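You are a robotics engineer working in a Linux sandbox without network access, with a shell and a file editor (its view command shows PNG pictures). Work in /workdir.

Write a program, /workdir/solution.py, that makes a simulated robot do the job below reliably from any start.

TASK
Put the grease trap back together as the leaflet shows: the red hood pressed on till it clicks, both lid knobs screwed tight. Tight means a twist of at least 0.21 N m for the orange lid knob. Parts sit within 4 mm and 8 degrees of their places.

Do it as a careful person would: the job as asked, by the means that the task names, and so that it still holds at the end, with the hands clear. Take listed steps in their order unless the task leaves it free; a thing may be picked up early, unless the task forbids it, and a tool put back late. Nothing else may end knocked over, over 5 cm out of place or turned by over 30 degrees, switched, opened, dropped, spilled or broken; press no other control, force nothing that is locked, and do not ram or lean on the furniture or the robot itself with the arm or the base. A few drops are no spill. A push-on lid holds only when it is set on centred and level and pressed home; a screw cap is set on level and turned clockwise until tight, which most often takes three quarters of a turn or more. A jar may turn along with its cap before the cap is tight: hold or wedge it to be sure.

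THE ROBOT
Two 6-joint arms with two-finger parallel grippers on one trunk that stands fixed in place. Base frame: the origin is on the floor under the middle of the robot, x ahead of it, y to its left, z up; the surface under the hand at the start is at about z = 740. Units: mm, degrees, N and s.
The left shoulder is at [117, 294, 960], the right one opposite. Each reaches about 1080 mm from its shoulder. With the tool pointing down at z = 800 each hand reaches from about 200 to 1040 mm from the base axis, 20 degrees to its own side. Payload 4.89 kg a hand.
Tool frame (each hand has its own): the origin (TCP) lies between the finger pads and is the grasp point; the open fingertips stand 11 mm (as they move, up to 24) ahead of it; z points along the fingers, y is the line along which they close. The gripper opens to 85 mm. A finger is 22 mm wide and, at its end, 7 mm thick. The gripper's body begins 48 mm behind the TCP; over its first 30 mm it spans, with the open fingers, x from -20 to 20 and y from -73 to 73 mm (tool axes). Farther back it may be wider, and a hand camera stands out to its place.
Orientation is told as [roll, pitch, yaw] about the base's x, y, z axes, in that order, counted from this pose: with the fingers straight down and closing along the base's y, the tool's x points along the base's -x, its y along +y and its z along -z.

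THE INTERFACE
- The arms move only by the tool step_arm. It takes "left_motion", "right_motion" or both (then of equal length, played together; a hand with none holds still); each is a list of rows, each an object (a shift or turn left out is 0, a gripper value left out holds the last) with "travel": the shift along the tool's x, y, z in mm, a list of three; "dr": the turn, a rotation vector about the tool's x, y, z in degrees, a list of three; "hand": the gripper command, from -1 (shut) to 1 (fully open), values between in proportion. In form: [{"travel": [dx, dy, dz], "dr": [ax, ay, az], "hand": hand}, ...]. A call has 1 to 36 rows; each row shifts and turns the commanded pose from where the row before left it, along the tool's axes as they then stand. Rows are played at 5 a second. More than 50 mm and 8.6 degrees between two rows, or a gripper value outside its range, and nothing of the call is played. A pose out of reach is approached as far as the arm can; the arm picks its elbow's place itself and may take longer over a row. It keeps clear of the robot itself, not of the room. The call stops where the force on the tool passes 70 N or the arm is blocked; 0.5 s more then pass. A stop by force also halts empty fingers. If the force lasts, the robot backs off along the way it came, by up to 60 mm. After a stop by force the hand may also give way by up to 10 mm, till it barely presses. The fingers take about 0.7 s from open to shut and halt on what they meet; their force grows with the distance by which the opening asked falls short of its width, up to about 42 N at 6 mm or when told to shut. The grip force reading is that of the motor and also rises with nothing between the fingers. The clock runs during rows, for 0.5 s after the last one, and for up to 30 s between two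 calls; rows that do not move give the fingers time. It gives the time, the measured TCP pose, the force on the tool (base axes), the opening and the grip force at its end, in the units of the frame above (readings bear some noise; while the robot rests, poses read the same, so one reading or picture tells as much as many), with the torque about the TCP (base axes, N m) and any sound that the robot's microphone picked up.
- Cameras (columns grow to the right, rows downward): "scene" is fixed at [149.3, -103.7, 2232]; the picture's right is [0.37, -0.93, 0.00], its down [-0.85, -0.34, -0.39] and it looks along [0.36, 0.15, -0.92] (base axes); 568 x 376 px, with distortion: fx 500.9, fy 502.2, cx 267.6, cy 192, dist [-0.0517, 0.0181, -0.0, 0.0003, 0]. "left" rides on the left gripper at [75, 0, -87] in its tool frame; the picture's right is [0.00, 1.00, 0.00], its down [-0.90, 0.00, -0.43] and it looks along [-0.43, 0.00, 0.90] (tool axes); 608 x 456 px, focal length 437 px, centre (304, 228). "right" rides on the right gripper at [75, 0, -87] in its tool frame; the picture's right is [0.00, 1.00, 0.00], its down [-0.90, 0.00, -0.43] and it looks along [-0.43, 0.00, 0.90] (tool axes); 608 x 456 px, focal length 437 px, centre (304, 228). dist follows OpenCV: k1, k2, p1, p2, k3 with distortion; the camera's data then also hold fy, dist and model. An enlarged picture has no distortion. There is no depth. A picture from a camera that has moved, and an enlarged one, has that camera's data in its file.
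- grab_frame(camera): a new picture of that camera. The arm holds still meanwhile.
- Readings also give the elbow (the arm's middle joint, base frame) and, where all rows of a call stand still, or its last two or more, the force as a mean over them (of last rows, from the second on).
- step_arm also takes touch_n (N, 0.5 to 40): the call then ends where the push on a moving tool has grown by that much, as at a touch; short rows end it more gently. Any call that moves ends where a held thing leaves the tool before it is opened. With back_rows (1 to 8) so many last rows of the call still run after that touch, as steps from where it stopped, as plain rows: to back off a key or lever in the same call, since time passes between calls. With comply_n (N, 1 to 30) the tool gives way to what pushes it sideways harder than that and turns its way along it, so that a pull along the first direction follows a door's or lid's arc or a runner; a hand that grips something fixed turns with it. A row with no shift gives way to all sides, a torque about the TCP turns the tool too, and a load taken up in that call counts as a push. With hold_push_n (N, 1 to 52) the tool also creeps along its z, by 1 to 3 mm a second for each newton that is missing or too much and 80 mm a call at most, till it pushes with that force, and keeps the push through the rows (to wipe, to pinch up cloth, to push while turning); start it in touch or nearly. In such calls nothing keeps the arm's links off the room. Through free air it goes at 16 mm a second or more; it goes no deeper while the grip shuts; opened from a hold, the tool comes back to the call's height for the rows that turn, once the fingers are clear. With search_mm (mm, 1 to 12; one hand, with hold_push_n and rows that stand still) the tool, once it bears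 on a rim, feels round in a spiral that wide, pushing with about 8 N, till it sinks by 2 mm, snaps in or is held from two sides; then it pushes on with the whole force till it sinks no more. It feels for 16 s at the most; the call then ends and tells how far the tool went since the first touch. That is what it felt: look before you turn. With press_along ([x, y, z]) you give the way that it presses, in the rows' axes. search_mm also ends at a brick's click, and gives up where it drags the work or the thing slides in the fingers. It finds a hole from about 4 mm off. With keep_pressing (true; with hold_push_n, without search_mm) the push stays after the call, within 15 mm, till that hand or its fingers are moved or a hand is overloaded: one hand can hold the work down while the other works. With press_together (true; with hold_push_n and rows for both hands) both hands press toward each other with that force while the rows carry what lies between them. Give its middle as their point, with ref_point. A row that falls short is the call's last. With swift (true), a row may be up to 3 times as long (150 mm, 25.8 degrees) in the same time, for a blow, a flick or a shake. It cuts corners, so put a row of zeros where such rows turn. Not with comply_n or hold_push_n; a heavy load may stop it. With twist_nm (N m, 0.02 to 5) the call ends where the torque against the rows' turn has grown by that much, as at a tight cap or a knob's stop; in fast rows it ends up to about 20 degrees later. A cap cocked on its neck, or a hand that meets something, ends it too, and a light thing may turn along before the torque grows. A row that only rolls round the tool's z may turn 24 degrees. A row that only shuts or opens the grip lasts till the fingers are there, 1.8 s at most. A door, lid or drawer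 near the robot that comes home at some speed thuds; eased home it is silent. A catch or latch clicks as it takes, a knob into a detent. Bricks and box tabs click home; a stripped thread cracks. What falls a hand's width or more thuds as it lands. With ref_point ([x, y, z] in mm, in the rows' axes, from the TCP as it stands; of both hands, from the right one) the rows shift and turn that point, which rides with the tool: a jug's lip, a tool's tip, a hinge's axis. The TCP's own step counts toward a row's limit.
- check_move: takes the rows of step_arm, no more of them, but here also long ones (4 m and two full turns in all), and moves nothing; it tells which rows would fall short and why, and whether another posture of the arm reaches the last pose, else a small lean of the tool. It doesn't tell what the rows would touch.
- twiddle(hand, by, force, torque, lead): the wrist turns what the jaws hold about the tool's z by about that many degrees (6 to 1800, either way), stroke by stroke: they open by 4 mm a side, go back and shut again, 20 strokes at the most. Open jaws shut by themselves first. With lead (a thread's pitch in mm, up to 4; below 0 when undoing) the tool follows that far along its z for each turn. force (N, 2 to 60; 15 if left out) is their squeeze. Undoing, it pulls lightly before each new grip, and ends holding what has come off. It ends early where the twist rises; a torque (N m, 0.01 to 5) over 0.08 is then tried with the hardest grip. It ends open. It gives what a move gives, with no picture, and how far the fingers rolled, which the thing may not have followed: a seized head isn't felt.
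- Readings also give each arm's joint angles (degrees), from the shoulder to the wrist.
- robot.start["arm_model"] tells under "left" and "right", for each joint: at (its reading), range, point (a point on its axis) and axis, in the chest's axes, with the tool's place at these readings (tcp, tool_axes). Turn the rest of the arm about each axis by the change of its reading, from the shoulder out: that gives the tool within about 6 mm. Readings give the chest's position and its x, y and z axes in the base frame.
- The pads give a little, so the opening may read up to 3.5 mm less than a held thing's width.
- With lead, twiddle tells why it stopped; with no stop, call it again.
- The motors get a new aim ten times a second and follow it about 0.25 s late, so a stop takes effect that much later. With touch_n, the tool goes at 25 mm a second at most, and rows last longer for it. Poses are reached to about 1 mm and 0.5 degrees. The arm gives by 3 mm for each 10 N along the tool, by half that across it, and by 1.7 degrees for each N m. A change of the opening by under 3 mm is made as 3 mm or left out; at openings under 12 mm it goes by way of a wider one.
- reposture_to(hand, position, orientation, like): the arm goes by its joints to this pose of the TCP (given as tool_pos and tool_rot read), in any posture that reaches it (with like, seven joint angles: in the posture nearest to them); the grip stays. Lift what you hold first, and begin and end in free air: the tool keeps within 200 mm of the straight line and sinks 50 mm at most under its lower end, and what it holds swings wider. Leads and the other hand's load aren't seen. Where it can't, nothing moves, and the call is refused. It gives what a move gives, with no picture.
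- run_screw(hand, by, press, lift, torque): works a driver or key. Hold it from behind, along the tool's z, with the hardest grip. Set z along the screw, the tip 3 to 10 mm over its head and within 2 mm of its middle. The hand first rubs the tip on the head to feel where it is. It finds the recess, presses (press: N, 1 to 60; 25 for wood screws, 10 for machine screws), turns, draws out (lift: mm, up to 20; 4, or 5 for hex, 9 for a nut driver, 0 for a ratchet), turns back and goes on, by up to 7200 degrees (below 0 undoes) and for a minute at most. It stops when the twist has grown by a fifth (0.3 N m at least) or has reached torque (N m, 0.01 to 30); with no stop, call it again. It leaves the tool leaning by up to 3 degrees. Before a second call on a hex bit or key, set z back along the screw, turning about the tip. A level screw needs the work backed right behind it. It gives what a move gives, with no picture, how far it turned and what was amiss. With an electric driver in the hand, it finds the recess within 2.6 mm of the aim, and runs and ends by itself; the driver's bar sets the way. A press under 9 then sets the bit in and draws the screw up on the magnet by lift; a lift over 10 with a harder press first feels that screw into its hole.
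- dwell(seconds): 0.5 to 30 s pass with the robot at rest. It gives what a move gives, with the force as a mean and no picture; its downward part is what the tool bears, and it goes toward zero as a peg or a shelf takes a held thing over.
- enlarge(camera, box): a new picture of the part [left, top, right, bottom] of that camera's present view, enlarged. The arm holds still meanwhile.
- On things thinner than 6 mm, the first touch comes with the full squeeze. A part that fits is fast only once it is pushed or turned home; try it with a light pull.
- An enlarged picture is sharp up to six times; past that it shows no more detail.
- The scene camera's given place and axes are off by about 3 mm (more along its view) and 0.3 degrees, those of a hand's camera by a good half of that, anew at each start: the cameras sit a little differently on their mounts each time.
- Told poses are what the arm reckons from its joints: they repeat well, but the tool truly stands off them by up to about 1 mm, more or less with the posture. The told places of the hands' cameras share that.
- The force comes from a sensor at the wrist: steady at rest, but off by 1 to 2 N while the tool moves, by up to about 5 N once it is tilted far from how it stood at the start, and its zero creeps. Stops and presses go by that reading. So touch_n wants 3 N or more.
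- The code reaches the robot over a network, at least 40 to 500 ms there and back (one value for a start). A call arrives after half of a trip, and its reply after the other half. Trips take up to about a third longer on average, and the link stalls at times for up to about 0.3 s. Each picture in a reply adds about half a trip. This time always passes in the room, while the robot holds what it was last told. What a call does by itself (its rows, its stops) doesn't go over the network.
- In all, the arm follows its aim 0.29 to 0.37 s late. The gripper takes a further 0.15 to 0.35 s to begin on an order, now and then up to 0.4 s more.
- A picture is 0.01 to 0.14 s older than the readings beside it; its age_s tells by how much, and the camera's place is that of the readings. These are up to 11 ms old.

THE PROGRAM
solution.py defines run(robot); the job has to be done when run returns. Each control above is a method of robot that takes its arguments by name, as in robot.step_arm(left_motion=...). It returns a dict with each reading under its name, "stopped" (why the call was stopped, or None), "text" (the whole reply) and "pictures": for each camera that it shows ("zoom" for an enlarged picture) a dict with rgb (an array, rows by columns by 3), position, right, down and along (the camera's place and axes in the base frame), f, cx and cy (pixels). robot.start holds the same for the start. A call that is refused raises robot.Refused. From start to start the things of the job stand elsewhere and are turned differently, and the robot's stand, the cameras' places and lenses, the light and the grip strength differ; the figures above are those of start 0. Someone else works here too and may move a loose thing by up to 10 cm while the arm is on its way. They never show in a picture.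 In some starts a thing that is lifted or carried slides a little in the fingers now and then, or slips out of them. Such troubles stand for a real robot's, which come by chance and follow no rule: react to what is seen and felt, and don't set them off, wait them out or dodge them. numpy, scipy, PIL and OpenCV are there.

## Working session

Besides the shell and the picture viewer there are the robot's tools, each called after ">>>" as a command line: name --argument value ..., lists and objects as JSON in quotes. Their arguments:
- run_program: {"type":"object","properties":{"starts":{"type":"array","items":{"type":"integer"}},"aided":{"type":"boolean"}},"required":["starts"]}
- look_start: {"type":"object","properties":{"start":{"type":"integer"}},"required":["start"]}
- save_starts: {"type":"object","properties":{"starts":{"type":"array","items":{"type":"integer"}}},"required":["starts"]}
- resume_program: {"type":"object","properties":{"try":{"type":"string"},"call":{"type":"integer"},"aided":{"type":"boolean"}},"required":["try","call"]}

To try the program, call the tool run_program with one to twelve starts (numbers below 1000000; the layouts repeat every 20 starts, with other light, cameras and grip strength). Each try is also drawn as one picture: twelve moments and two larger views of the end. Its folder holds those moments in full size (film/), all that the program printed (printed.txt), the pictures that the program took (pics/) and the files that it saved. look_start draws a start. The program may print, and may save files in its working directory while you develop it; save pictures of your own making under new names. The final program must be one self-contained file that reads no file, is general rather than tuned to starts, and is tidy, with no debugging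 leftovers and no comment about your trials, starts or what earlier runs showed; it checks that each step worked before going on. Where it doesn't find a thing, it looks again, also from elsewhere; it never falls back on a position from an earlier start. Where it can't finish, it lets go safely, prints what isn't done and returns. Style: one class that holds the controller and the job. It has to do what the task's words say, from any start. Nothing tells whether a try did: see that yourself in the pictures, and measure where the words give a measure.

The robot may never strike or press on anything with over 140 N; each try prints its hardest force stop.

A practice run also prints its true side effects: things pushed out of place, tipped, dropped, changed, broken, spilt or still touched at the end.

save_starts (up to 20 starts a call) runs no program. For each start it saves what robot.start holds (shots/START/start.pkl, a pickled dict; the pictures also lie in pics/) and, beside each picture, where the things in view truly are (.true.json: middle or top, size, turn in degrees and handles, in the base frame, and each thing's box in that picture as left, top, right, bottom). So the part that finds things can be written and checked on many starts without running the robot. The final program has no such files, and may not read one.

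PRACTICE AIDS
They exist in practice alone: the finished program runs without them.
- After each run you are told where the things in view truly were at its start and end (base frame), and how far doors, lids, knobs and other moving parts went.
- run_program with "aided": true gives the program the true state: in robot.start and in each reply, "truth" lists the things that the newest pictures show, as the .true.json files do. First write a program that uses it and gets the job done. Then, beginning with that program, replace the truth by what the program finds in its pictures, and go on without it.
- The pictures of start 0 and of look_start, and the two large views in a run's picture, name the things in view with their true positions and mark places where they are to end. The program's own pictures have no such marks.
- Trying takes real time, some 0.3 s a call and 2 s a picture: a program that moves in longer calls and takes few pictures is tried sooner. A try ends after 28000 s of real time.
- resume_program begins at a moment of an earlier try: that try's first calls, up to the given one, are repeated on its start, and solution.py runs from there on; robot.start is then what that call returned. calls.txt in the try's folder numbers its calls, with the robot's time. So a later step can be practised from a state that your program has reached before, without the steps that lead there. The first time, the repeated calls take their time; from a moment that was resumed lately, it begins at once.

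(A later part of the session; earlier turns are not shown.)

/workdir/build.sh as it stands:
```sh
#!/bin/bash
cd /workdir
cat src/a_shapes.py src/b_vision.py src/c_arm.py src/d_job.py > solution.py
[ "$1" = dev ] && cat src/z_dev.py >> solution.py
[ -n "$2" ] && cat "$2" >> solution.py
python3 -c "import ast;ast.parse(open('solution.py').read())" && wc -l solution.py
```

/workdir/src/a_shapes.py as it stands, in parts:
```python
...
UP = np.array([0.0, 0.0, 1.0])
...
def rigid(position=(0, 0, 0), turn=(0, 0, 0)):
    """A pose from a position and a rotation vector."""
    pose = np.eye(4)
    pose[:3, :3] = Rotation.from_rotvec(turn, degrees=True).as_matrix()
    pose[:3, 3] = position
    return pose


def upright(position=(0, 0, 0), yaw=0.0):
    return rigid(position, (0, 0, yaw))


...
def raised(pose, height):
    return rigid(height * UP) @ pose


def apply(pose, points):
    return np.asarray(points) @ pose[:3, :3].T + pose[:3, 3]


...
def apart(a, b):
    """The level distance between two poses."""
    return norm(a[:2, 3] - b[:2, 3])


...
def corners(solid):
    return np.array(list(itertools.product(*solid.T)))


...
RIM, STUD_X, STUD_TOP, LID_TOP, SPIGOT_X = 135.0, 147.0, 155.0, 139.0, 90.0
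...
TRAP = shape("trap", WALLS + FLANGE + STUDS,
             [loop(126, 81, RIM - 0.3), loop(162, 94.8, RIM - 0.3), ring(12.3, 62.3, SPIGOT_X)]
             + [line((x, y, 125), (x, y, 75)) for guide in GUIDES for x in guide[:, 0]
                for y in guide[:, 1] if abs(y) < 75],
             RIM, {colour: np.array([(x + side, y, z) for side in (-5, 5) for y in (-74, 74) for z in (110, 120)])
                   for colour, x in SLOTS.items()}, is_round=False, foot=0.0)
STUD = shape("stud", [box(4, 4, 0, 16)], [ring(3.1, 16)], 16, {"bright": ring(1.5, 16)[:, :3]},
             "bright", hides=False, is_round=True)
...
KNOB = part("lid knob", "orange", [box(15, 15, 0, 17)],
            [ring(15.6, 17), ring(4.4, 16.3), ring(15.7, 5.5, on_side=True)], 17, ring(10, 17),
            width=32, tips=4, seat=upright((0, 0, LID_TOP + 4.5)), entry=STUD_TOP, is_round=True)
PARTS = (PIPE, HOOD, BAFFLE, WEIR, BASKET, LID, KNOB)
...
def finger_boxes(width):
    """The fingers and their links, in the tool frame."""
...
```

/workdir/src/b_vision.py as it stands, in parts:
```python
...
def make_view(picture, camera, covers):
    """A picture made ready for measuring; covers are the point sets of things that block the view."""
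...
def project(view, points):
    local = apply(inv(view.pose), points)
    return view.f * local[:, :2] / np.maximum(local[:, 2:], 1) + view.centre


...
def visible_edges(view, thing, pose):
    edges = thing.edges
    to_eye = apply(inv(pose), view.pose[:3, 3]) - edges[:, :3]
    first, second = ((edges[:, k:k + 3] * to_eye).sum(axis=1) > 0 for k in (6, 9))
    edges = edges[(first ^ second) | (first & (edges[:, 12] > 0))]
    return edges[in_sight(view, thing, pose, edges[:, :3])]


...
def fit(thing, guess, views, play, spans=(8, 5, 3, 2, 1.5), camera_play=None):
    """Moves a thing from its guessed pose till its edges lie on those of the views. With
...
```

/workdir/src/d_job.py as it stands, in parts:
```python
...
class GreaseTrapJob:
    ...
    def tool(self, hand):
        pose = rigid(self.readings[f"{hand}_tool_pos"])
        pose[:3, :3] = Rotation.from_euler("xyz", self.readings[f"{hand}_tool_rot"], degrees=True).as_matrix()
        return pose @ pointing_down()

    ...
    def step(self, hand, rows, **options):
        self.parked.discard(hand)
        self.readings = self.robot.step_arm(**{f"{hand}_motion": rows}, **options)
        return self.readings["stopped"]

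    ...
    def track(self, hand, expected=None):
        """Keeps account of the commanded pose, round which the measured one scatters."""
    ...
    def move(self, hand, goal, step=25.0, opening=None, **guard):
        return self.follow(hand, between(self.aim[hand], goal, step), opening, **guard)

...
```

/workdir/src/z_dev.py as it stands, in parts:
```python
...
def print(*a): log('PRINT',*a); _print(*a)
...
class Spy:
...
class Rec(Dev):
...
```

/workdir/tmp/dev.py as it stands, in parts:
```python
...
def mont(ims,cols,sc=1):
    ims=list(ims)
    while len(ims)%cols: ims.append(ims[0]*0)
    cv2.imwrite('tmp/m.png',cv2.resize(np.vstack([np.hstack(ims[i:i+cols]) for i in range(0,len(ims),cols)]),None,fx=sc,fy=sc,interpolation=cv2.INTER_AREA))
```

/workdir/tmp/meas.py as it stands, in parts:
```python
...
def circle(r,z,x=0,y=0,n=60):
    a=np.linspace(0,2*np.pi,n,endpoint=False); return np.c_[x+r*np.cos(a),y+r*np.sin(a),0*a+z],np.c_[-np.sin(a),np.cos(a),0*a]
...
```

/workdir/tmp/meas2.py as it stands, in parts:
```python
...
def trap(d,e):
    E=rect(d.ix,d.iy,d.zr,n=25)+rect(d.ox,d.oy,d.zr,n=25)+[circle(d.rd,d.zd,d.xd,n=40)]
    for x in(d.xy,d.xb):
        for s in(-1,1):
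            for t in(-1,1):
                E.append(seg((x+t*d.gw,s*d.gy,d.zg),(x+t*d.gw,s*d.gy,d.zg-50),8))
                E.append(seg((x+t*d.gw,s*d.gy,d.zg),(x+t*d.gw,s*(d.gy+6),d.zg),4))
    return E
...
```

```bash
cd /workdir; cut -c1-175 runs/015_start0/log.txt | grep -v -E "^   (view|cand|#)" | grep -v survey; echo; cut -c1-150 runs/015_start0/log.txt | awk '/PLAN lid knob/{f=1} f' | grep -E "twist|touch_n|^   #[0-9]+ [0-9.]+ . 4 \{\}" | cut -c1-140
```

```text
PLAN standpipe left lean 0 cost 1.6 yaws 20 83
calib left [0.08, -1.21, -0.93, 0.0, -0.04, -0.08] [640.7  67.3 739.8] 82.87
inhand 0.85 slid -0.0 believed [651.6 156.4 955.4] ([652.0, 157.0, 984.0], 179.0, 0, [955.0, 1014.0])
trap 1.0 [640.7  67.4 740.2] 82.81 change [0.11, 0.0, 0.4, 0.0, 0.0, -0.07]
inserted over -0.3 off [0.4 0.2]
TRUE ([653.0, 157.0, 813.0], 180.0, 0, [784.0, 842.0]) ([641.0, 68.0, 817.0], 83.0, 0, [740.0, 895.0])
PLAN hood left lean 0 cost 2.6 yaws 20 -97
inhand 0.95 slid 0.0 believed [651.8 155.7 984.9] ([652.0, 156.0, 998.0], 48.0, 0, [985.0, 1011.0])
trap 0.99 [640.7  66.9 739.8] 82.84 change [-0.52, -0.07, -0.45, -0.01, 0.01, 0.03]
inserted over 1.2 off [-0.1  0.1]
TRUE ([653.0, 157.0, 845.0], 48.0, 0, [832.0, 858.0]) ([641.0, 68.0, 817.0], 83.0, 0, [740.0, 895.0])
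PLAN blue baffle left lean 0 cost 4.1 yaws 3 -7
inhand 0.66 slid 0.0 believed [646.9 112.8 929. ] ([647.0, 113.0, 993.0], -97.0, 0, [929.0, 1057.0])
trap 0.99 [640.9  67.2 740. ] 82.88 change [0.33, -0.1, 0.2, -0.0, 0.01, 0.04]
inserted over -0.0 off [-0.2  0.3]
TRUE ([646.0, 113.0, 807.0], -97.0, 0, [744.0, 871.0]) ([641.0, 68.0, 817.0], 83.0, 0, [740.0, 895.0])
PLAN yellow weir plate left lean 0 cost 0.0 yaws 3 -7
inhand 0.66 slid 0.0 believed [637.2  32.9 929.9] ([637.0, 34.0, 984.0], -97.0, 0, [929.0, 1039.0])
trap 1.0 [640.7  67.1 740.3] 82.87 change [-0.17, 0.2, 0.3, 0.01, -0.0, -0.01]
inserted over -0.3 off [-0.6  0.1]
TRUE ([636.0, 34.0, 798.0], -97.0, 0, [744.0, 853.0]) ([641.0, 68.0, 817.0], 83.0, 0, [740.0, 895.0])
PLAN basket left lean 0 cost 2.9 yaws 6 -7
inhand 1.0 slid -6.2 believed [630.3 -16.  923.7] ([631.0, -16.0, 975.0], 83.0, 0, [923.0, 1027.0])
trap 1.0 [640.8  67.3 740. ] 82.82 change [0.26, -0.05, -0.27, 0.0, 0.0, -0.05]
inserted over 0.4 off [-0.2 -0.5]
TRUE ([630.0, -16.0, 814.0], 83.0, 0, [762.0, 866.0]) ([641.0, 68.0, 817.0], 83.0, 0, [740.0, 895.0])
PLAN lid right lean 0 cost 1.3 yaws 1 83
calib right [0.97, 0.35, 0.4, -0.09, 0.11, -0.01] [641.5  66.8 740.2] 82.75
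trap 1.0 [641.5  66.7 740.4] 82.76 change [-0.1, -0.03, 0.2, -0.0, -0.0, 0.01]
inhand 0.91 slid -0.0 believed [641.6  67.5 965.9] ([641.0, 68.0, 985.0], 83.0, 0, [965.0, 1005.0])
inserted over -0.6 off [-0.1  0.7]
TRUE ([641.0, 68.0, 894.0], 83.0, 0, [875.0, 913.0]) ([641.0, 68.0, 817.0], 83.0, 0, [740.0, 895.0])
PLAN lid knob left lean 0 cost 2.3 yaws -30 -7
inhand 0.9 slid -0.0 believed [659.5 212.5 981.9] ([659.0, 213.0, 992.0], -113.0, 1, [983.0, 1001.0])
trap 0.81 [640.8  67.5 740.5] 82.66 change [0.7, 0.77, 0.08, 0.0, -0.0, -0.1]
inserted over -3.4 off [0.3 0.2]
TRUE ([659.0, 214.0, 887.0], -138.0, 0, [879.0, 896.0]) ([641.0, 68.0, 817.0], 83.0, 0, [740.0, 895.0])
PLAN lid knob right lean 0 cost 2.2 yaws -10 23
inhand 0.88 slid 0.0 believed [621.2 -78.6 982.7] ([620.0, -78.0, 992.0], -142.0, 0, [983.0, 1001.0])
trap 0.84 [642.   67.3 740.4] 82.48 change [0.01, -1.2, -0.03, -0.0, 0.0, -0.18]
inhand 0.95 slid 0.0 believed [622.6 -78.6 892.1] ([622.0, -78.0, 901.0], -142.0, 1, [893.0, 910.0])
PRINT The lid knob stopped 8 mm over its seat.
inhand 0.88 slid 0.0 believed [622.8 -79.1 983. ] ([622.0, -79.0, 992.0], -142.0, 0, [983.0, 1001.0])
trap 0.8 [641.6  67.4 740.6] 82.47 change [0.09, 0.37, 0.18, 0.0, 0.0, -0.0]
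inhand 0.95 slid 0.0 believed [624.1 -77.8 892.8] ([623.0, -77.0, 902.0], -142.0, 0, [893.0, 911.0])
PRINT The lid knob stopped 9 mm over its seat.
inhand 0.91 slid 0.0 believed [622.  -77.9 982.7] ([621.0, -77.0, 992.0], -142.0, 1, [983.0, 1001.0])
trap 0.81 [641.7  67.1 740.7] 82.51 change [-0.34, -0.1, 0.08, -0.0, 0.0, 0.04]
inhand 0.94 slid 0.0 believed [621.9 -78.4 893.6] ([621.0, -78.0, 903.0], -142.0, 1, [894.0, 911.0])
PRINT The lid knob stopped 9 mm over its seat.
PRINT Trouble: the lid knob does not go in
PLAN lid knob right lean 0 cost 1.7 yaws -10 23
inhand 0.95 slid -0.0 believed [622.4 -78.6 982.4] ([622.0, -78.0, 992.0], -142.0, 1, [983.0, 1001.0])
trap 0.81 [641.9  67.1 740.8] 82.51 change [0.06, -0.16, 0.07, 0.0, 0.0, -0.0]
inserted over -1.1 off [ 0.4 -0.3]
TRUE ([622.0, -78.0, 887.0], -180.0, 0, [879.0, 896.0]) ([641.0, 68.0, 817.0], 83.0, 0, [740.0, 895.0])
PRINT The grease trap is back together.

   #159 352.2 l 7 {'touch_n': 6} [545.4, 307.5, 767.0] [0.0, 0.0, -29.8] F [0.6, 0.8, 0.0] [-0.1, 0.06, -0.01] w 56.0
   #165 365.9 l 23 {'touch_n': 4} [660.3, 213.5, 908.3] [-0.3, -0.1, -7.2] F [-0.3, 0.6, 0.9] [-0.11, -0.02, -0.01] w 30.7 stopped in row 21
   #166 374.2 l 21 {'twist_nm': 0.1} [657.4, 212.9, 907.7] [0.0, 0.4, -159.5] F [-2.3, -1.0, -3.4] [-0.14, 0.0, -0.03] w 30.7
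   #171 399.1 l 34 {'twist_nm': 0.1} [659.5, 214.1, 906.5] [0.1, 0.2, -119.3] F [-1.1, 3.3, 0.1] [-0.07, -0.07, 0.02] w 31.9
   #172 401.4 l 7 {'twist_nm': 0.1} [659.9, 213.7, 906.4] [0.1, 0.1, -159.2] F [-1.0, 3.0, 0.9] [-0.05, -0.04, 0.01] w 31.9
   #177 423.8 l 34 {'twist_nm': 0.1} [659.6, 214.0, 906.5] [-0.1, 0.3, -119.4] F [-1.3, 3.2, 0.3] [-0.05, -0.03, 0.01] w 31.3
   #178 426.1 l 7 {'twist_nm': 0.1} [659.9, 213.6, 906.3] [-0.2, 0.1, -159.4] F [-1.5, 3.2, 0.3] [-0.08, -0.02, 0.02] w 31.3
   #183 446.9 l 34 {'twist_nm': 0.1} [659.6, 214.2, 905.5] [-0.1, 0.3, -119.3] F [-1.3, 2.5, 0.5] [0.06, -0.22, 0.02] w 31.6
   #184 449.2 l 7 {'twist_nm': 0.1} [659.9, 213.8, 905.3] [-0.2, 0.2, -159.3] F [-2.1, 3.3, 0.7] [-0.04, -0.08, -0.01] w 31.6
   #189 469.9 l 34 {'twist_nm': 0.1} [659.5, 213.8, 904.0] [0.0, 0.2, -119.4] F [-0.9, 2.5, 0.2] [0.01, -0.02, 0.01] w 31.6
   #190 472.2 l 7 {'twist_nm': 0.1} [659.7, 213.6, 903.8] [0.0, 0.1, -159.2] F [-1.3, 2.8, 0.2] [-0.03, -0.08, 0.02] w 31.6
   #195 487.6 l 34 {'twist_nm': 0.1} [659.4, 212.7, 904.6] [-0.1, 0.0, 110.8] F [1.3, 0.3, 0.4] [-0.2, 0.19, -0.1] w 31.3 stopped in row 7 (
   #197 490.7 l 4 {} [659.7, 212.5, 904.3] [-0.1, 0.1, 108.5] F [-1.1, 0.6, 0.8] [-0.01, -0.16, 0.07] w 31.3
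   #198 492.4 l 4 {} [659.7, 212.4, 904.3] [-0.1, 0.1, 105.5] F [0.8, -1.0, 0.4] [-0.03, -0.11, 0.06] w 31.3
   #199 494.1 l 4 {} [659.7, 212.4, 904.2] [-0.1, 0.1, 102.7] F [-1.4, 0.5, 2.0] [0.09, -0.14, 0.03] w 31.3
   #200 495.7 l 4 {} [659.6, 212.4, 904.2] [0.0, 0.1, 99.5] F [-0.9, -0.5, 0.7] [0.15, -0.13, 0.05] w 31.3
   #201 497.4 l 4 {} [659.6, 212.4, 904.1] [0.0, 0.1, 96.6] F [-0.3, -0.3, 0.6] [0.16, -0.17, 0.08] w 30.7
   #202 499.0 l 4 {} [659.6, 212.4, 904.1] [0.0, 0.1, 93.7] F [1.7, 0.0, -0.3] [-0.06, -0.04, 0.2] w 30.7
   #203 500.7 l 4 {} [659.5, 212.4, 904.0] [0.0, 0.1, 90.8] F [-1.7, 0.6, 2.2] [0.07, -0.08, 0.21] w 30.7
   #204 502.4 l 4 {} [659.5, 212.4, 904.0] [0.1, 0.1, 87.8] F [0.0, -0.7, 0.5] [0.05, -0.17, 0.22] w 30.7
   #215 523.4 r 7 {'touch_n': 6} [754.8, -417.1, 766.9] [-0.1, 0.1, -10.0] F [-1.1, 0.6, 0.0] [-0.06, -0.16, 0.0] w 56.3
   #221 535.9 r 23 {'touch_n': 4} [622.2, -78.6, 919.5] [-0.3, 0.0, 22.7] F [0.1, 0.0, -0.8] [0.05, -0.06, 0.0] w 30.7 stopped in row 12 (ri
   #226 544.2 r 23 {'touch_n': 4} [623.8, -78.0, 920.2] [0.2, 0.0, 22.5] F [-0.9, -1.0, 0.6] [0.06, -0.06, 0.03] w 30.7 stopped in row 12 (r
   #231 552.4 r 23 {'touch_n': 4} [621.6, -78.5, 921.0] [0.0, 0.0, 22.5] F [0.3, 0.2, 1.6] [0.04, -0.18, 0.03] w 30.7 stopped in row 11 (rig
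   #234 561.6 r 17 {'touch_n': 4} [754.2, -416.8, 767.1] [-0.3, 0.2, -10.2] F [-0.1, -0.1, 0.6] [0.04, -0.05, 0.0] w 30.7 stopped in row 16 
   #242 575.4 r 7 {'touch_n': 6} [753.7, -416.4, 767.4] [0.0, -0.1, -9.8] F [-0.1, -0.1, 0.2] [0.05, -0.01, 0.0] w 56.3
   #248 590.2 r 23 {'touch_n': 4} [622.7, -78.9, 911.2] [0.1, 0.1, 22.4] F [-0.7, 0.1, -0.4] [-0.07, -0.11, 0.01] w 30.7 stopped in row 19 (
   #249 595.9 r 22 {'twist_nm': 0.1} [622.5, -79.0, 910.7] [0.0, -0.2, -137.8] F [-0.7, -4.8, -1.8] [0.22, 0.25, 0.02] w 30.7
   #254 619.1 r 34 {'twist_nm': 0.1} [622.7, -77.7, 909.7] [0.2, 0.1, -97.3] F [-1.4, 2.8, 0.0] [0.03, -0.21, 0.02] w 31.9
   #255 621.4 r 7 {'twist_nm': 0.1} [623.2, -78.2, 909.6] [0.3, 0.2, -137.7] F [-1.8, 4.5, 0.2] [-0.15, -0.21, 0.02] w 31.9
   #260 643.4 r 34 {'twist_nm': 0.1} [622.5, -78.4, 909.0] [-0.3, -0.1, -97.6] F [-0.6, 0.2, 0.1] [0.02, -0.13, -0.01] w 31.6
   #261 647.0 r 7 {'twist_nm': 0.1} [622.8, -78.6, 908.9] [-0.4, -0.2, -137.4] F [-0.6, 0.4, -3.3] [0.09, -0.01, 0.04] w 31.6
   #266 672.7 r 34 {'twist_nm': 0.1} [622.7, -78.1, 907.9] [0.2, 0.3, -97.6] F [-0.5, 3.1, -0.7] [0.04, -0.08, 0.03] w 31.6
   #267 675.0 r 7 {'twist_nm': 0.1} [623.2, -78.3, 907.8] [0.1, 0.1, -137.8] F [1.6, 4.3, -0.1] [0.0, -0.13, 0.01] w 31.6
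   #272 696.9 r 34 {'twist_nm': 0.1} [622.8, -78.8, 905.6] [0.0, -0.1, -97.6] F [-0.8, 0.1, -2.3] [0.05, -0.15, -0.03] w 31.9
   #273 700.0 r 7 {'twist_nm': 0.1} [622.9, -78.8, 905.5] [0.0, -0.1, -137.6] F [-1.5, -0.1, -3.3] [0.05, -0.16, 0.01] w 31.9
   #278 716.3 r 34 {'twist_nm': 0.1} [623.0, -79.1, 907.0] [0.1, -0.1, 141.0] F [-0.6, 0.5, 0.1] [-0.05, -0.06, -0.09] w 30.7 stopped in row
   #280 719.4 r 4 {} [623.0, -79.1, 906.9] [0.1, -0.1, 138.7] F [-1.1, 0.4, -0.3] [-0.04, -0.14, 0.07] w 30.7
   #281 721.1 r 4 {} [623.0, -79.1, 906.9] [0.1, -0.1, 135.6] F [-0.3, 0.4, -0.2] [-0.02, -0.04, 0.11] w 30.7
   #282 722.8 r 4 {} [623.0, -79.1, 906.9] [0.1, -0.1, 132.6] F [-0.1, 0.2, -0.4] [0.0, -0.06, 0.11] w 30.7
   #283 724.5 r 4 {} [623.0, -79.1, 906.9] [0.1, -0.1, 129.7] F [-3.4, -0.6, 2.0] [0.01, -0.15, 0.14] w 30.7
   #284 726.1 r 4 {} [622.9, -79.1, 906.9] [0.2, -0.1, 126.6] F [-3.9, -0.9, 2.2] [0.02, -0.21, 0.13] w 30.7
   #285 727.8 r 4 {} [622.6, -79.2, 906.7] [0.1, -0.1, 123.8] F [-1.9, 0.0, -0.3] [0.09, -0.42, 0.17] w 30.7
   #286 729.5 r 4 {} [622.6, -79.2, 906.7] [0.1, 0.0, 120.8] F [1.2, 1.0, 0.0] [-0.1, 0.11, 0.22] w 31.3
   #287 731.1 r 4 {} [622.5, -79.2, 906.6] [0.2, -0.1, 117.9] F [0.3, 0.9, -0.4] [0.02, -0.4, 0.22] w 31.3
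   #288 732.8 r 4 {} [622.4, -79.2, 906.5] [0.2, -0.1, 114.8] F [-0.6, 0.2, -0.4] [-0.12, 0.26, 0.27] w 31.3
   #289 734.5 r 4 {} [622.5, -79.3, 906.5] [0.4, -0.1, 112.0] F [-6.2, -2.5, 2.8] [0.0, -0.02, 0.39] w 31.3
   #290 736.3 r 4 {} [622.3, -79.3, 906.4] [0.1, -0.1, 108.9] F [-5.8, -1.9, 2.5] [0.04, -0.21, 0.37] w 31.3
   #291 738.0 r 4 {} [622.4, -79.4, 906.3] [0.4, -0.1, 106.4] F [-3.0, -1.4, 0.1] [-0.08, 0.02, 0.48] w 31.3
   #292 739.8 r 4 {} [622.5, -79.5, 906.3] [0.5, -0.2, 103.4] F [-6.1, -1.9, 2.1] [-0.1, 0.2, 0.49] w 31.3
   #293 741.4 r 4 {} [622.5, -79.5, 906.3] [0.5, -0.2, 100.1] F [-6.8, -2.3, 0.4] [-0.06, -0.06, 0.58] w 31.6
   #294 743.2 r 4 {} [622.4, -79.5, 906.2] [0.3, -0.3, 97.1] F [-4.2, -1.4, 0.1] [-0.08, -0.27, 0.41] w 31.6
   #295 744.9 r 4 {} [622.4, -79.5, 906.3] [0.5, -0.3, 94.0] F [-7.1, -2.2, 0.5] [-0.01, -0.02, 0.46] w 31.9
```

View /workdir/runs/015_start2/film.png

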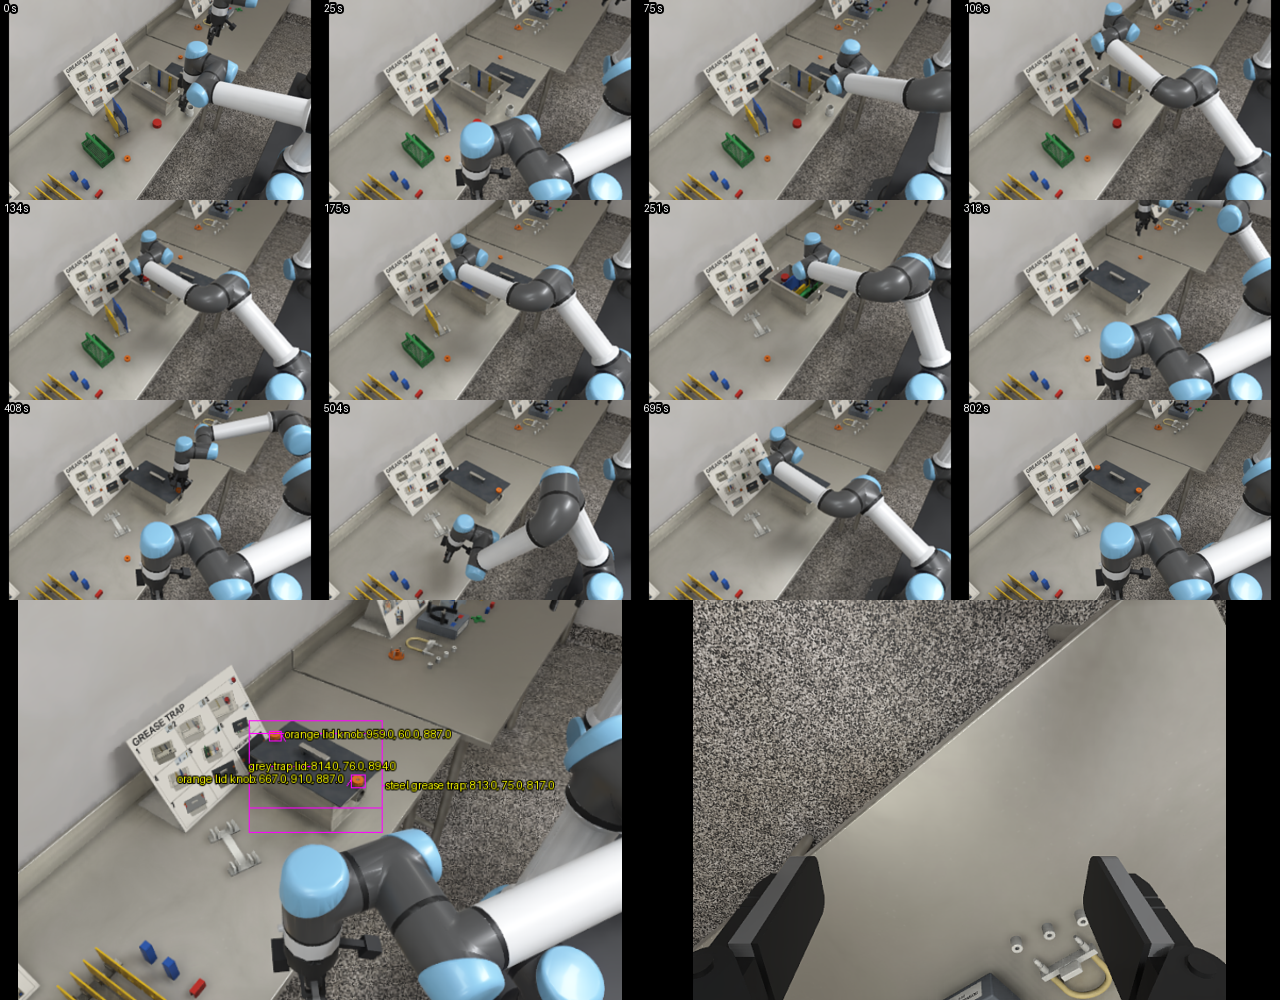

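```bash
cd /workdir
cut -c1-175 runs/015_start2/log.txt | grep -v -E "^   (view|cand|#)" | grep -v survey; grep -c . runs/015_start2/log.txt;  grep -E "hold_push|heard" runs/015_start*/log.txt | cut -c1-200; grep twist runs/015_start2/log.txt | cut -c1-150 | tail -22
```

```text
PLAN standpipe left lean 12 cost 4.9 yaws -20 -6
calib left [-0.66, -1.04, 1.24, -0.03, -0.05, -0.08] [812.7  75.8 741.6] -5.95
inhand 0.94 slid 0.0 believed [902.7  66.  953.4] ([903.0, 66.0, 982.0], -169.0, 0, [953.0, 1011.0])
trap 0.93 [812.6  75.4 741.2] -5.99 change [-0.1, -0.42, -0.41, -0.0, 0.0, -0.03]
inserted over -0.7 off [-0.2 -0.5]
TRUE ([902.0, 67.0, 813.0], -169.0, 0, [784.0, 842.0]) ([813.0, 75.0, 817.0], -6.0, 0, [740.0, 895.0])
PLAN hood left lean 6 cost 6.1 yaws -70 -6
inhand 0.94 slid 0.0 believed [882.8  74.4 984.6] ([883.0, 75.0, 997.0], 179.0, 0, [984.0, 1010.0])
trap 0.9 [812.7  75.1 741.4] -5.95 change [0.19, -0.3, 0.19, -0.0, -0.0, 0.04]
inserted over 0.3 off [0.1 0.5]
TRUE ([903.0, 66.0, 845.0], 179.0, 0, [832.0, 858.0]) ([813.0, 75.0, 817.0], -6.0, 0, [740.0, 895.0])
PLAN blue baffle left lean 18 cost 12.4 yaws -26 -96
inhand 0.65 slid 0.0 believed [855.5  71.5 930. ] ([855.0, 72.0, 994.0], 174.0, 0, [930.0, 1057.0])
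trap 0.98 [812.7  75.5 741. ] -5.9 change [-0.12, 0.41, -0.39, 0.0, 0.0, 0.04]
inserted over -0.6 off [ 0.6 -0.6]
TRUE ([858.0, 70.0, 807.0], 174.0, 0, [744.0, 871.0]) ([813.0, 75.0, 817.0], -6.0, 0, [740.0, 895.0])
PLAN yellow weir plate left lean 0 cost 2.8 yaws -26 -96
inhand 0.59 slid 2.4 believed [778.1  79.2 932.9] ([778.0, 80.0, 985.0], 174.0, 0, [930.0, 1039.0])
trap 0.88 [812.6  75.5 741.5] -5.91 change [-0.09, 0.03, 0.51, 0.0, 0.0, -0.0]
inserted over 1.4 off [0.2 0.3]
TRUE ([779.0, 80.0, 798.0], 174.0, 0, [744.0, 853.0]) ([813.0, 75.0, 817.0], -6.0, 0, [740.0, 895.0])
PLAN basket left lean 0 cost 4.3 yaws -11 -96
inhand 0.89 slid 0.0 believed [729.1  83.5 930.6] ([729.0, 83.0, 981.0], 174.0, 0, [929.0, 1033.0])
trap 0.96 [813.3  75.6 741.5] -6.08 change [0.69, 0.14, -0.04, -0.0, 0.0, -0.17]
inserted over 0.3 off [-0.1 -0.1]
TRUE ([730.0, 83.0, 814.0], 174.0, 0, [762.0, 866.0]) ([813.0, 75.0, 817.0], -6.0, 0, [740.0, 895.0])
PLAN lid left lean 6 cost 3.3 yaws 1 -6
trap 0.93 [812.6  75.8 741.5] -5.93 change [-0.65, 0.09, 0.04, -0.0, -0.0, 0.15]
inhand 1.0 slid 0.0 believed [813.2  75.6 965.6] ([813.0, 76.0, 983.0], -6.0, 0, [964.0, 1002.0])
inserted over 0.1 off [1.3 0.1]
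TRUE ([814.0, 76.0, 894.0], -6.0, 0, [875.0, 913.0]) ([813.0, 75.0, 817.0], -6.0, 0, [740.0, 895.0])
PLAN lid knob right lean 0 cost 3.1 yaws 0 34
calib right [1.56, 0.74, -1.48, 0.09, 0.08, -0.11] [813.6  77.3 740.5] -5.75
inhand 0.9 slid -0.0 believed [667.2  92.2 982. ] ([667.0, 91.0, 991.0], 6.0, 2, [982.0, 1000.0])
trap 0.85 [814.3  77.5 740.2] -5.82 change [0.65, 0.25, -0.3, -0.0, -0.0, -0.07]
inhand 0.87 slid -0.0 believed [668.4  92.4 893.1] ([668.0, 91.0, 902.0], 6.0, 2, [893.0, 911.0])
PRINT The lid knob stopped 9 mm over its seat.
inhand 0.9 slid -0.0 believed [667.2  91.7 981.6] ([667.0, 91.0, 991.0], 6.0, 1, [982.0, 1000.0])
trap 0.9 [814.2  77.4 740.2] -5.81 change [-0.06, -0.08, 0.01, 0.0, 0.0, 0.01]
inhand 0.93 slid -0.0 believed [669.   93.  893.9] ([668.0, 92.0, 903.0], 6.0, 1, [894.0, 912.0])
PRINT The lid knob stopped 10 mm over its seat.
inhand 0.87 slid -0.0 believed [668.5  91.6 981.8] ([668.0, 90.0, 991.0], 6.0, 2, [982.0, 1000.0])
trap 0.89 [814.4  77.4 740.3] -5.81 change [0.17, 0.06, 0.05, 0.0, 0.0, 0.0]
inserted over -0.1 off [-0.9 -0.6]
TRUE ([667.0, 91.0, 887.0], -13.0, 0, [879.0, 896.0]) ([813.0, 75.0, 817.0], -6.0, 0, [740.0, 895.0])
PLAN lid knob left lean 18 cost 8.5 yaws 20 -16
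inhand 0.96 slid 0.0 believed [946.9  67.8 980.9] ([947.0, 68.0, 989.0], 9.0, 0, [981.0, 998.0])
trap 0.78 [813.5  76.  740.6] -5.94 change [-0.69, -1.54, 0.3, -0.0, -0.0, -0.13]
inserted over -0.0 off [-0.4 -0.5]
TRUE ([959.0, 60.0, 887.0], -18.0, 0, [879.0, 896.0]) ([813.0, 75.0, 817.0], -6.0, 0, [740.0, 895.0])
PRINT The grease trap is back together.
474
runs/015_start0/log.txt:   #71 161.8 l 8 {'hold_push_n': 25} [652.5, 155.7, 881.9] [0.1, -0.1, -97.0] F [-5.2, 2.0, 24.9] [0.1, 0.13, 0.01] w 0.0 heard: snap
runs/015_start2/log.txt:   #66 144.8 l 8 {'hold_push_n': 25} [910.6, 65.2, 882.7] [-0.1, -6.4, -5.7] F [-1.9, 0.6, 25.0] [0.09, 0.21, 0.01] w 0.0 heard: snap
   #262 596.4 l 8 {'twist_nm': 0.1} [954.8, 65.4, 913.0] [-0.1, -17.7, -47.8] F [-2.0, -1.1, 1.0] [0.17, 0.11, -0.03] w 31.2
   #266 604.2 l 8 {'twist_nm': 0.1} [955.2, 64.5, 913.2] [0.1, -18.2, -48.1] F [2.2, -0.8, 0.6] [0.25, -0.28, -0.03] w 31.6
   #270 611.7 l 8 {'twist_nm': 0.1} [954.8, 65.0, 912.4] [0.1, -17.8, -47.9] F [-0.1, -1.1, 1.1] [0.22, 0.04, -0.01] w 31.6
   #274 619.5 l 8 {'twist_nm': 0.1} [955.0, 65.0, 912.9] [-0.4, -18.3, -47.7] F [1.5, -2.0, 3.0] [-0.07, 0.32, 0.0] w 31.2
   #278 627.9 l 8 {'twist_nm': 0.1} [955.2, 64.8, 912.3] [-0.1, -18.1, -47.8] F [1.1, -0.2, 0.6] [0.07, 0.07, -0.06] w 32.1
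   #282 635.9 l 8 {'twist_nm': 0.1} [954.9, 65.1, 912.0] [0.0, -17.9, -48.0] F [1.3, 0.5, 0.6] [0.0, 0.14, -0.09] w 31.2
   #286 643.7 l 8 {'twist_nm': 0.1} [955.2, 64.7, 912.0] [0.0, -18.0, -48.0] F [0.3, 1.2, 0.4] [0.11, -0.08, 0.0] w 31.6
   #290 651.4 l 8 {'twist_nm': 0.1} [955.1, 64.9, 912.4] [0.1, -18.3, -48.1] F [5.2, -1.3, 2.0] [-0.03, 0.02, 0.0] w 31.6
   #294 659.8 l 8 {'twist_nm': 0.1} [954.9, 65.3, 911.7] [0.0, -17.7, -47.9] F [0.5, -0.5, 0.7] [0.15, 0.04, -0.02] w 31.2
   #298 668.8 l 8 {'twist_nm': 0.1} [954.9, 64.7, 911.5] [-0.2, -18.1, -48.1] F [0.1, -0.2, 0.8] [0.09, -0.01, -0.03] w 32.1
   #302 677.3 l 8 {'twist_nm': 0.1} [955.1, 64.8, 911.4] [-0.1, -18.1, -47.9] F [1.4, 0.5, 0.7] [0.28, -0.04, 0.0] w 31.2
   #306 685.0 l 8 {'twist_nm': 0.1} [954.8, 64.8, 911.5] [0.2, -18.1, -47.9] F [2.7, 1.6, 0.4] [0.1, 0.05, 0.03] w 31.6
   #310 692.8 l 8 {'twist_nm': 0.1} [955.1, 64.6, 911.3] [0.1, -18.3, -48.0] F [3.6, -2.4, 0.5] [0.17, -0.07, 0.03] w 31.6
   #314 701.0 l 8 {'twist_nm': 0.1} [955.3, 64.7, 910.3] [-0.1, -18.1, -48.0] F [4.8, -2.1, 0.2] [0.06, -0.06, 0.04] w 31.2
   #318 709.4 l 8 {'twist_nm': 0.1} [954.5, 65.6, 910.9] [0.2, -18.2, -47.9] F [-0.1, -1.1, 0.9] [0.17, 0.05, 0.01] w 32.1
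   #322 717.1 l 8 {'twist_nm': 0.1} [955.1, 64.6, 910.0] [0.0, -17.7, -47.8] F [0.1, 0.9, 0.2] [0.18, -0.05, 0.01] w 31.2
   #326 725.3 l 8 {'twist_nm': 0.1} [955.2, 64.6, 910.8] [0.0, -18.2, -48.0] F [5.7, -1.4, 0.2] [0.0, 0.09, 0.02] w 31.6
   #330 733.6 l 8 {'twist_nm': 0.1} [954.8, 65.1, 910.3] [0.0, -17.9, -48.1] F [1.5, -0.7, 0.8] [0.02, 0.15, -0.05] w 31.6
   #334 741.4 l 8 {'twist_nm': 0.1} [954.8, 64.8, 909.9] [-0.1, -17.8, -47.8] F [-3.0, -0.1, 0.8] [0.15, -0.07, -0.05] w 31.2
   #338 749.5 l 8 {'twist_nm': 0.1} [955.2, 64.7, 910.4] [-0.2, -18.0, -48.0] F [-2.8, -0.1, 0.4] [0.08, -0.04, -0.01] w 32.1
   #342 757.3 l 8 {'twist_nm': 0.1} [955.5, 64.5, 910.4] [0.0, -17.9, -48.0] F [-2.5, -0.7, 0.0] [0.14, 0.03, -0.06] w 31.2
   #346 763.9 l 8 {'twist_nm': 0.1} [954.1, 61.6, 910.0] [-0.1, -18.0, -17.6] F [0.1, -3.3, 0.8] [0.19, 0.01, -0.13] w 31.6 stopped in row 4 (left han
```

```bash
cd /workdir; cat >> tmp/dev.py <<'E'
exec(open('src/c_arm.py').read(),globals())
import glob,os
THING={t.name:t for t in PARTS+(TRAP,)}
def loadv(f):
    d=SimpleNamespace(**pickle.load(open(f,'rb'))); d.file=f; d.rgb=cv2.imdecode(d.png,1)
    return d
def mk(d):
    v=make_view(dict(rgb=d.rgb,f=d.f,cx=d.cx,cy=d.cy),d.pose,[apply(d.tool,corners(b)) for b in finger_boxes(d.width)]); v.tool=d.tool; return v
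def views(pat,where=None):
    for f in sorted(glob.glob(pat+'/v[0-9]*.pkl')):
        d=loadv(f)
        if where is None or where in d.stack: yield d
def crop(v,pt,r=60,z=3,items=()):
    u=project(v,[pt])[0]; M=np.array([[z,0,z*(r-u[0])],[0,z,z*(r-u[1])]],float)
    im=cv2.warpAffine(v.image[:,:,::-1].astype(np.uint8),M,(2*r*z,2*r*z),flags=cv2.INTER_CUBIC)
    for th,pose in items:
        for q in project(v,apply(pose,visible_edges(v,th,pose)[:,:3])): cv2.circle(im,tuple(((M@[*q,1])*16).astype(int)),16,(255,0,255),-1,cv2.LINE_AA,4)
    return im
E
cat > tmp/t_stud.py <<'E'
exec(open('tmp/dev.py').read())
ims=[];im2=[]
for d in views('runs/015*','line_up'):
    if d.hold[0]!='lid knob': continue
    v=mk(d); s=min((d.trap@upright((k*STUD_X,0,LID_TOP)) for k in(-1,1)),key=lambda p:apart(p,d.tool))
    r=fit(STUD,s,[v],(2,2,.3,.03,.03,1),(4,3,2,1.5))
    print(d.file,round(r.support,2),r.pose[:3,3].round(1),(r.pose-s)[:3,3].round(1))
    ims.append(crop(v,r.pose[:3,3]+8*UP,30,5,[(STUD,r.pose)])); im2.append(crop(v,(d.tool@d.hold[1])[:3,3]+10*UP,75,2,[(KNOB,d.tool@d.hold[1])]))
mont(ims+im2,5)
E
python3 tmp/t_stud.py
```

```text
runs/015_start0/v056.pkl 0.88 [659.5 213.5 879.3] [-0.5  0.9 -0. ]
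runs/015_start0/v061.pkl 0.75 [622.1 -78.7 879.6] [ 0.2 -0.4  0. ]
runs/015_start0/v063.pkl 1.0 [622.7 -78.7 879.5] [-0.  -0.3 -0. ]
runs/015_start0/v065.pkl 0.94 [622.6 -79.1 879.7] [ 0.2 -0.9 -0. ]
runs/015_start0/v070.pkl 1.0 [623.1 -79.  879.8] [ 0.6 -0.5 -0. ]
runs/015_start2/v053.pkl 1.0 [666.9  92.1 879.5] [-0.4  0.1 -0. ]
runs/015_start2/v055.pkl 1.0 [667.1  92.1 879.2] [-0.8 -0.2 -0. ]
runs/015_start2/v057.pkl 1.0 [667.4  92.  879.2] [-0.5 -0.2 -0. ]
runs/015_start2/v062.pkl 0.94 [959.5  60.1 879.3] [-1.1 -2.4 -0. ]
```

View /workdir/tmp/m.png

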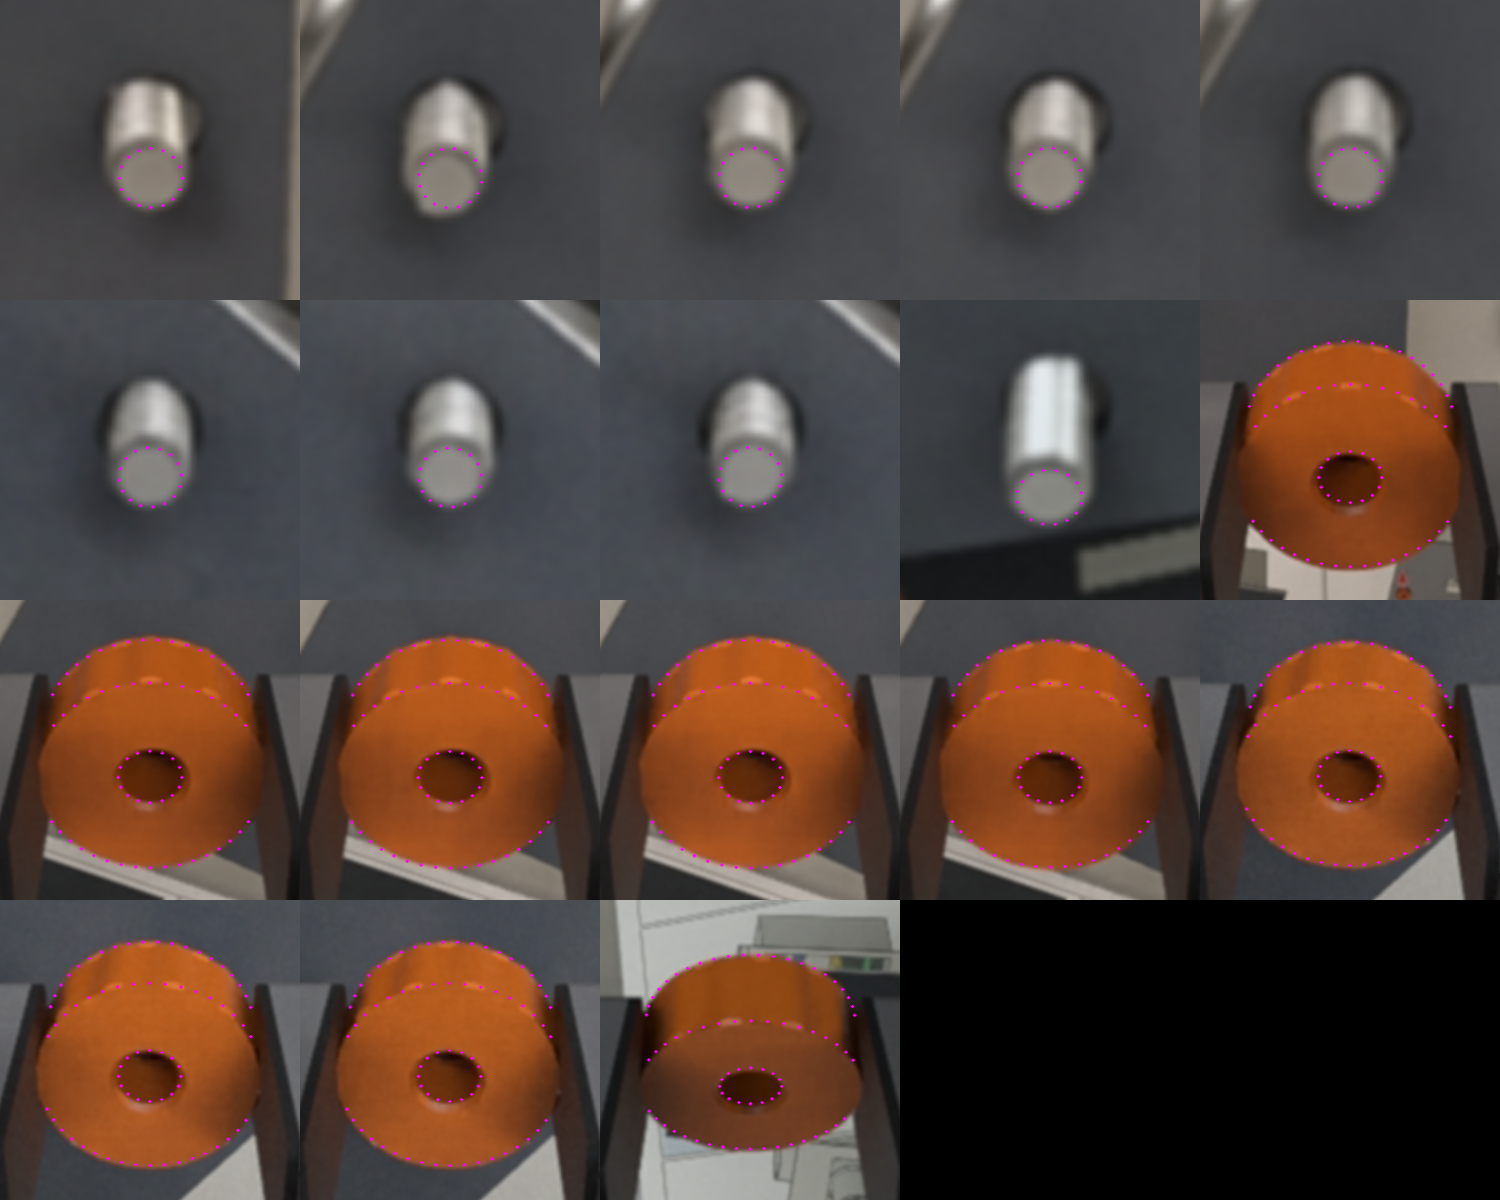

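```bash
cd /workdir; cat > tmp/x2.py <<'E'
def run(robot):
    j=Rec(Spy(robot)); h='right'; s0=j.aim[h]
    for F in (3,5,7,10): j.step(h,[{}]*6,hold_push_n=F)
    for off in ((1.5,0,0),(0,1.5,0),(-2,-1,0),(0,0,0)):
        j.track(h); j.move(h,raised(j.aim[h],930-j.aim[h][2,3])); g=rigid(off)@s0; j.move(h,raised(g,8))
        j.move(h,raised(g,-14),1.2,touch_n=4); j.step(h,[{}]*3,hold_push_n=10,search_mm=3)
E
./build.sh dev tmp/x2.py
```

```text
1043 solution.py
```

>>> resume_program --try "runs/015_start0" --call 221

```text
start 0: the program ran to its end; ended at 586 s after 20 calls; force stops 0; side effects: trap thumb nut is still touched; picture: runs/016_start0/film.png
truly, at the start (base frame, mm): steel grease trap middle [641.0, 68.0, 817.0], turned 83.0 degrees; yellow weir plate middle [709.0, 337.0, 800.0], turned -87.0 degrees; blue baffle middle [712.0, 287.0, 809.0], turned -87.0 degrees; green strainer basket middle [733.0, 433.0, 792.0], turned 96.0 degrees; white standpipe middle [768.0, 555.0, 769.0], turned 116.0 degrees; grey trap lid middle [684.0, -225.0, 759.0], turned 1.0 degrees; red pipe hood middle [580.0, 427.0, 753.0], turned 165.0 degrees; orange lid knob middle [544.0, 308.0, 748.0], turned -120.0 degrees; orange lid knob middle [755.0, -416.0, 748.0], turned -174.0 degrees; blue stacking post middle [670.0, 680.0, 775.0], turned -90.0 degrees; red clip middle [600.0, 675.0, 752.0], turned -90.0 degrees; blue stacking post middle [740.0, 680.0, 775.0], turned -90.0 degrees; yellow divider middle [665.0, 746.0, 776.0], turned 0.0 degrees; baffle stand middle [710.0, 312.0, 756.0], turned -87.0 degrees; yellow divider middle [665.0, 782.0, 776.0], turned 0.0 degrees; yellow divider middle [665.0, 818.0, 776.0], turned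 0.0 degrees
truly, at the end (base frame, mm): steel grease trap middle [639.0, 65.0, 817.0], turned 82.0 degrees; yellow weir plate middle [633.0, 31.0, 798.0], turned -98.0 degrees; blue baffle middle [645.0, 110.0, 807.0], turned -98.0 degrees; green strainer basket middle [627.0, -18.0, 814.0], turned 82.0 degrees; white standpipe middle [651.0, 154.0, 813.0], turned 179.0 degrees; grey trap lid middle [639.0, 65.0, 894.0], turned 82.0 degrees; red pipe hood middle [651.0, 154.0, 845.0], turned 48.0 degrees; orange lid knob middle [659.0, 211.0, 887.0], turned -138.0 degrees; orange lid knob middle [619.0, -81.0, 892.0], turned -142.0 degrees; leaflet middle [956.0, 102.0, 873.0], turned -92.0 degrees; red clip middle [600.0, 675.0, 752.0], turned -90.0 degrees; yellow divider middle [665.0, 746.0, 776.0], turned 0.0 degrees; yellow divider middle [665.0, 782.0, 776.0], turned 0.0 degrees; blue stacking post middle [670.0, 680.0, 775.0], turned -90.0 degrees; baffle stand middle [710.0, 312.0, 756.0], turned -87.0 degrees; yellow divider middle [665.0, 818.0, 776.0], turned 0.0 degrees
```

```bash
cd /workdir; cut -c1-260 runs/016_start0/log.txt
```

```text
   #1 538.0 r 6 {'hold_push_n': 3} [622.6, -78.5, 912.6] [-0.3, -0.1, 22.7] F [0.5, -0.1, 0.5] [0.01, -0.04, 0.0] w 30.7
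   #2 540.0 r 6 {'hold_push_n': 5} [622.5, -78.6, 910.6] [-0.2, 0.0, 22.7] F [-1.3, -0.7, 4.4] [-0.03, -0.06, 0.01] w 30.7
   #3 542.1 r 6 {'hold_push_n': 7} [622.5, -78.6, 910.6] [-0.2, 0.0, 22.7] F [-1.3, -0.8, 6.5] [-0.04, 0.04, 0.01] w 30.7
   #4 544.2 r 6 {'hold_push_n': 10} [622.5, -78.6, 910.6] [-0.2, 0.0, 22.7] F [-2.6, -1.4, 10.7] [-0.04, 0.02, 0.01] w 30.7
   #5 545.7 r 3 {} [621.9, -78.9, 926.1] [-0.1, 0.0, 22.7] F [-0.8, 0.2, -0.6] [0.0, -0.14, -0.03] w 30.7
   #6 547.1 r 3 {} [623.9, -78.3, 926.9] [-0.1, 0.0, 22.7] F [-1.0, 0.2, -0.8] [-0.02, -0.13, -0.02] w 30.7
   #7 549.5 r 21 {'touch_n': 4} [623.9, -78.3, 922.0] [-0.1, 0.0, 22.7] F [-0.5, 0.2, 0.9] [0.01, -0.07, 0.0] w 30.7 stopped in row 8 (right hand): the force on the tool changed by as much as was asked; the 
   #8 555.3 r 3 {'hold_push_n': 10, 'search_mm': 3} [622.3, -79.1, 910.7] [0.0, 0.2, 22.4] F [-1.1, 0.3, 0.8] [0.02, -0.14, 0.02] w 30.7 the right tool went since the first touch: [-1.9, -0.7, -10.8] stopped in row 3 (right hand): it sank and bears again, or i
   #9 556.7 r 3 {} [622.1, -78.9, 930.0] [0.0, 0.2, 22.4] F [-0.4, 0.1, -0.7] [0.02, -0.05, 0.0] w 30.7
   #10 558.2 r 3 {} [622.5, -76.7, 928.0] [-0.5, 0.2, 22.9] F [-0.5, 0.0, -0.1] [0.03, -0.08, 0.0] w 30.7
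   #11 560.6 r 21 {'touch_n': 4} [622.5, -77.0, 921.9] [-0.5, 0.2, 22.9] F [-0.6, 0.1, 0.5] [-0.02, -0.09, 0.0] w 30.7 stopped in row 9 (right hand): the force on the tool changed by as much as was asked; the 
   #12 565.9 r 3 {'hold_push_n': 10, 'search_mm': 3} [621.1, -79.9, 911.1] [-0.3, 0.3, 22.9] F [-0.3, -0.3, 1.3] [0.03, -0.06, 0.0] w 30.7 the right tool went since the first touch: [-1.2, -3.0, -10.7] stopped in row 3 (right hand): it sank and bears again, or
   #13 567.4 r 3 {} [621.4, -80.1, 930.1] [-0.3, 0.3, 22.9] F [-0.7, 0.2, -0.6] [-0.01, -0.11, -0.02] w 30.7
   #14 568.8 r 3 {} [621.0, -79.2, 928.0] [-0.3, 0.3, 22.9] F [-0.6, 0.4, -0.3] [-0.04, -0.08, -0.01] w 30.7
   #15 571.3 r 21 {'touch_n': 4} [620.9, -79.3, 921.5] [-0.3, 0.4, 22.9] F [-0.8, -0.2, 0.3] [-0.07, -0.09, 0.01] w 30.7 stopped in row 9 (right hand): the force on the tool changed by as much as was asked; the 
   #16 574.8 r 3 {'hold_push_n': 10, 'search_mm': 3} [620.4, -80.6, 911.3] [-0.3, 0.3, 22.9] F [-1.0, 0.0, 1.0] [-0.03, -0.09, 0.0] w 30.7 the right tool went since the first touch: [-0.5, -1.4, -9.9] stopped in row 3 (right hand): it sank and bears again, or 
   #17 576.3 r 3 {} [620.5, -80.7, 929.7] [-0.3, 0.3, 22.9] F [-0.7, -0.1, -0.2] [0.03, -0.11, -0.01] w 30.7
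   #18 577.8 r 3 {} [622.1, -79.0, 927.5] [-0.3, -0.2, 22.9] F [-0.8, 0.2, -0.2] [0.0, -0.11, -0.01] w 30.7
   #19 580.1 r 21 {'touch_n': 4} [622.8, -78.6, 922.4] [-0.3, -0.2, 22.9] F [-0.8, 0.2, 0.9] [0.03, -0.15, -0.01] w 30.7 stopped in row 8 (right hand): the force on the tool changed by as much as was asked; the 
   #20 586.3 r 3 {'hold_push_n': 10, 'search_mm': 3} [619.9, -81.2, 911.4] [-0.4, 0.6, 22.9] F [-0.6, 0.3, 1.0] [-0.05, -0.04, -0.01] w 30.7 the right tool went since the first touch: [-2.9, -2.5, -10.9] stopped in row 3 (right hand): it sank and bears again, 
```

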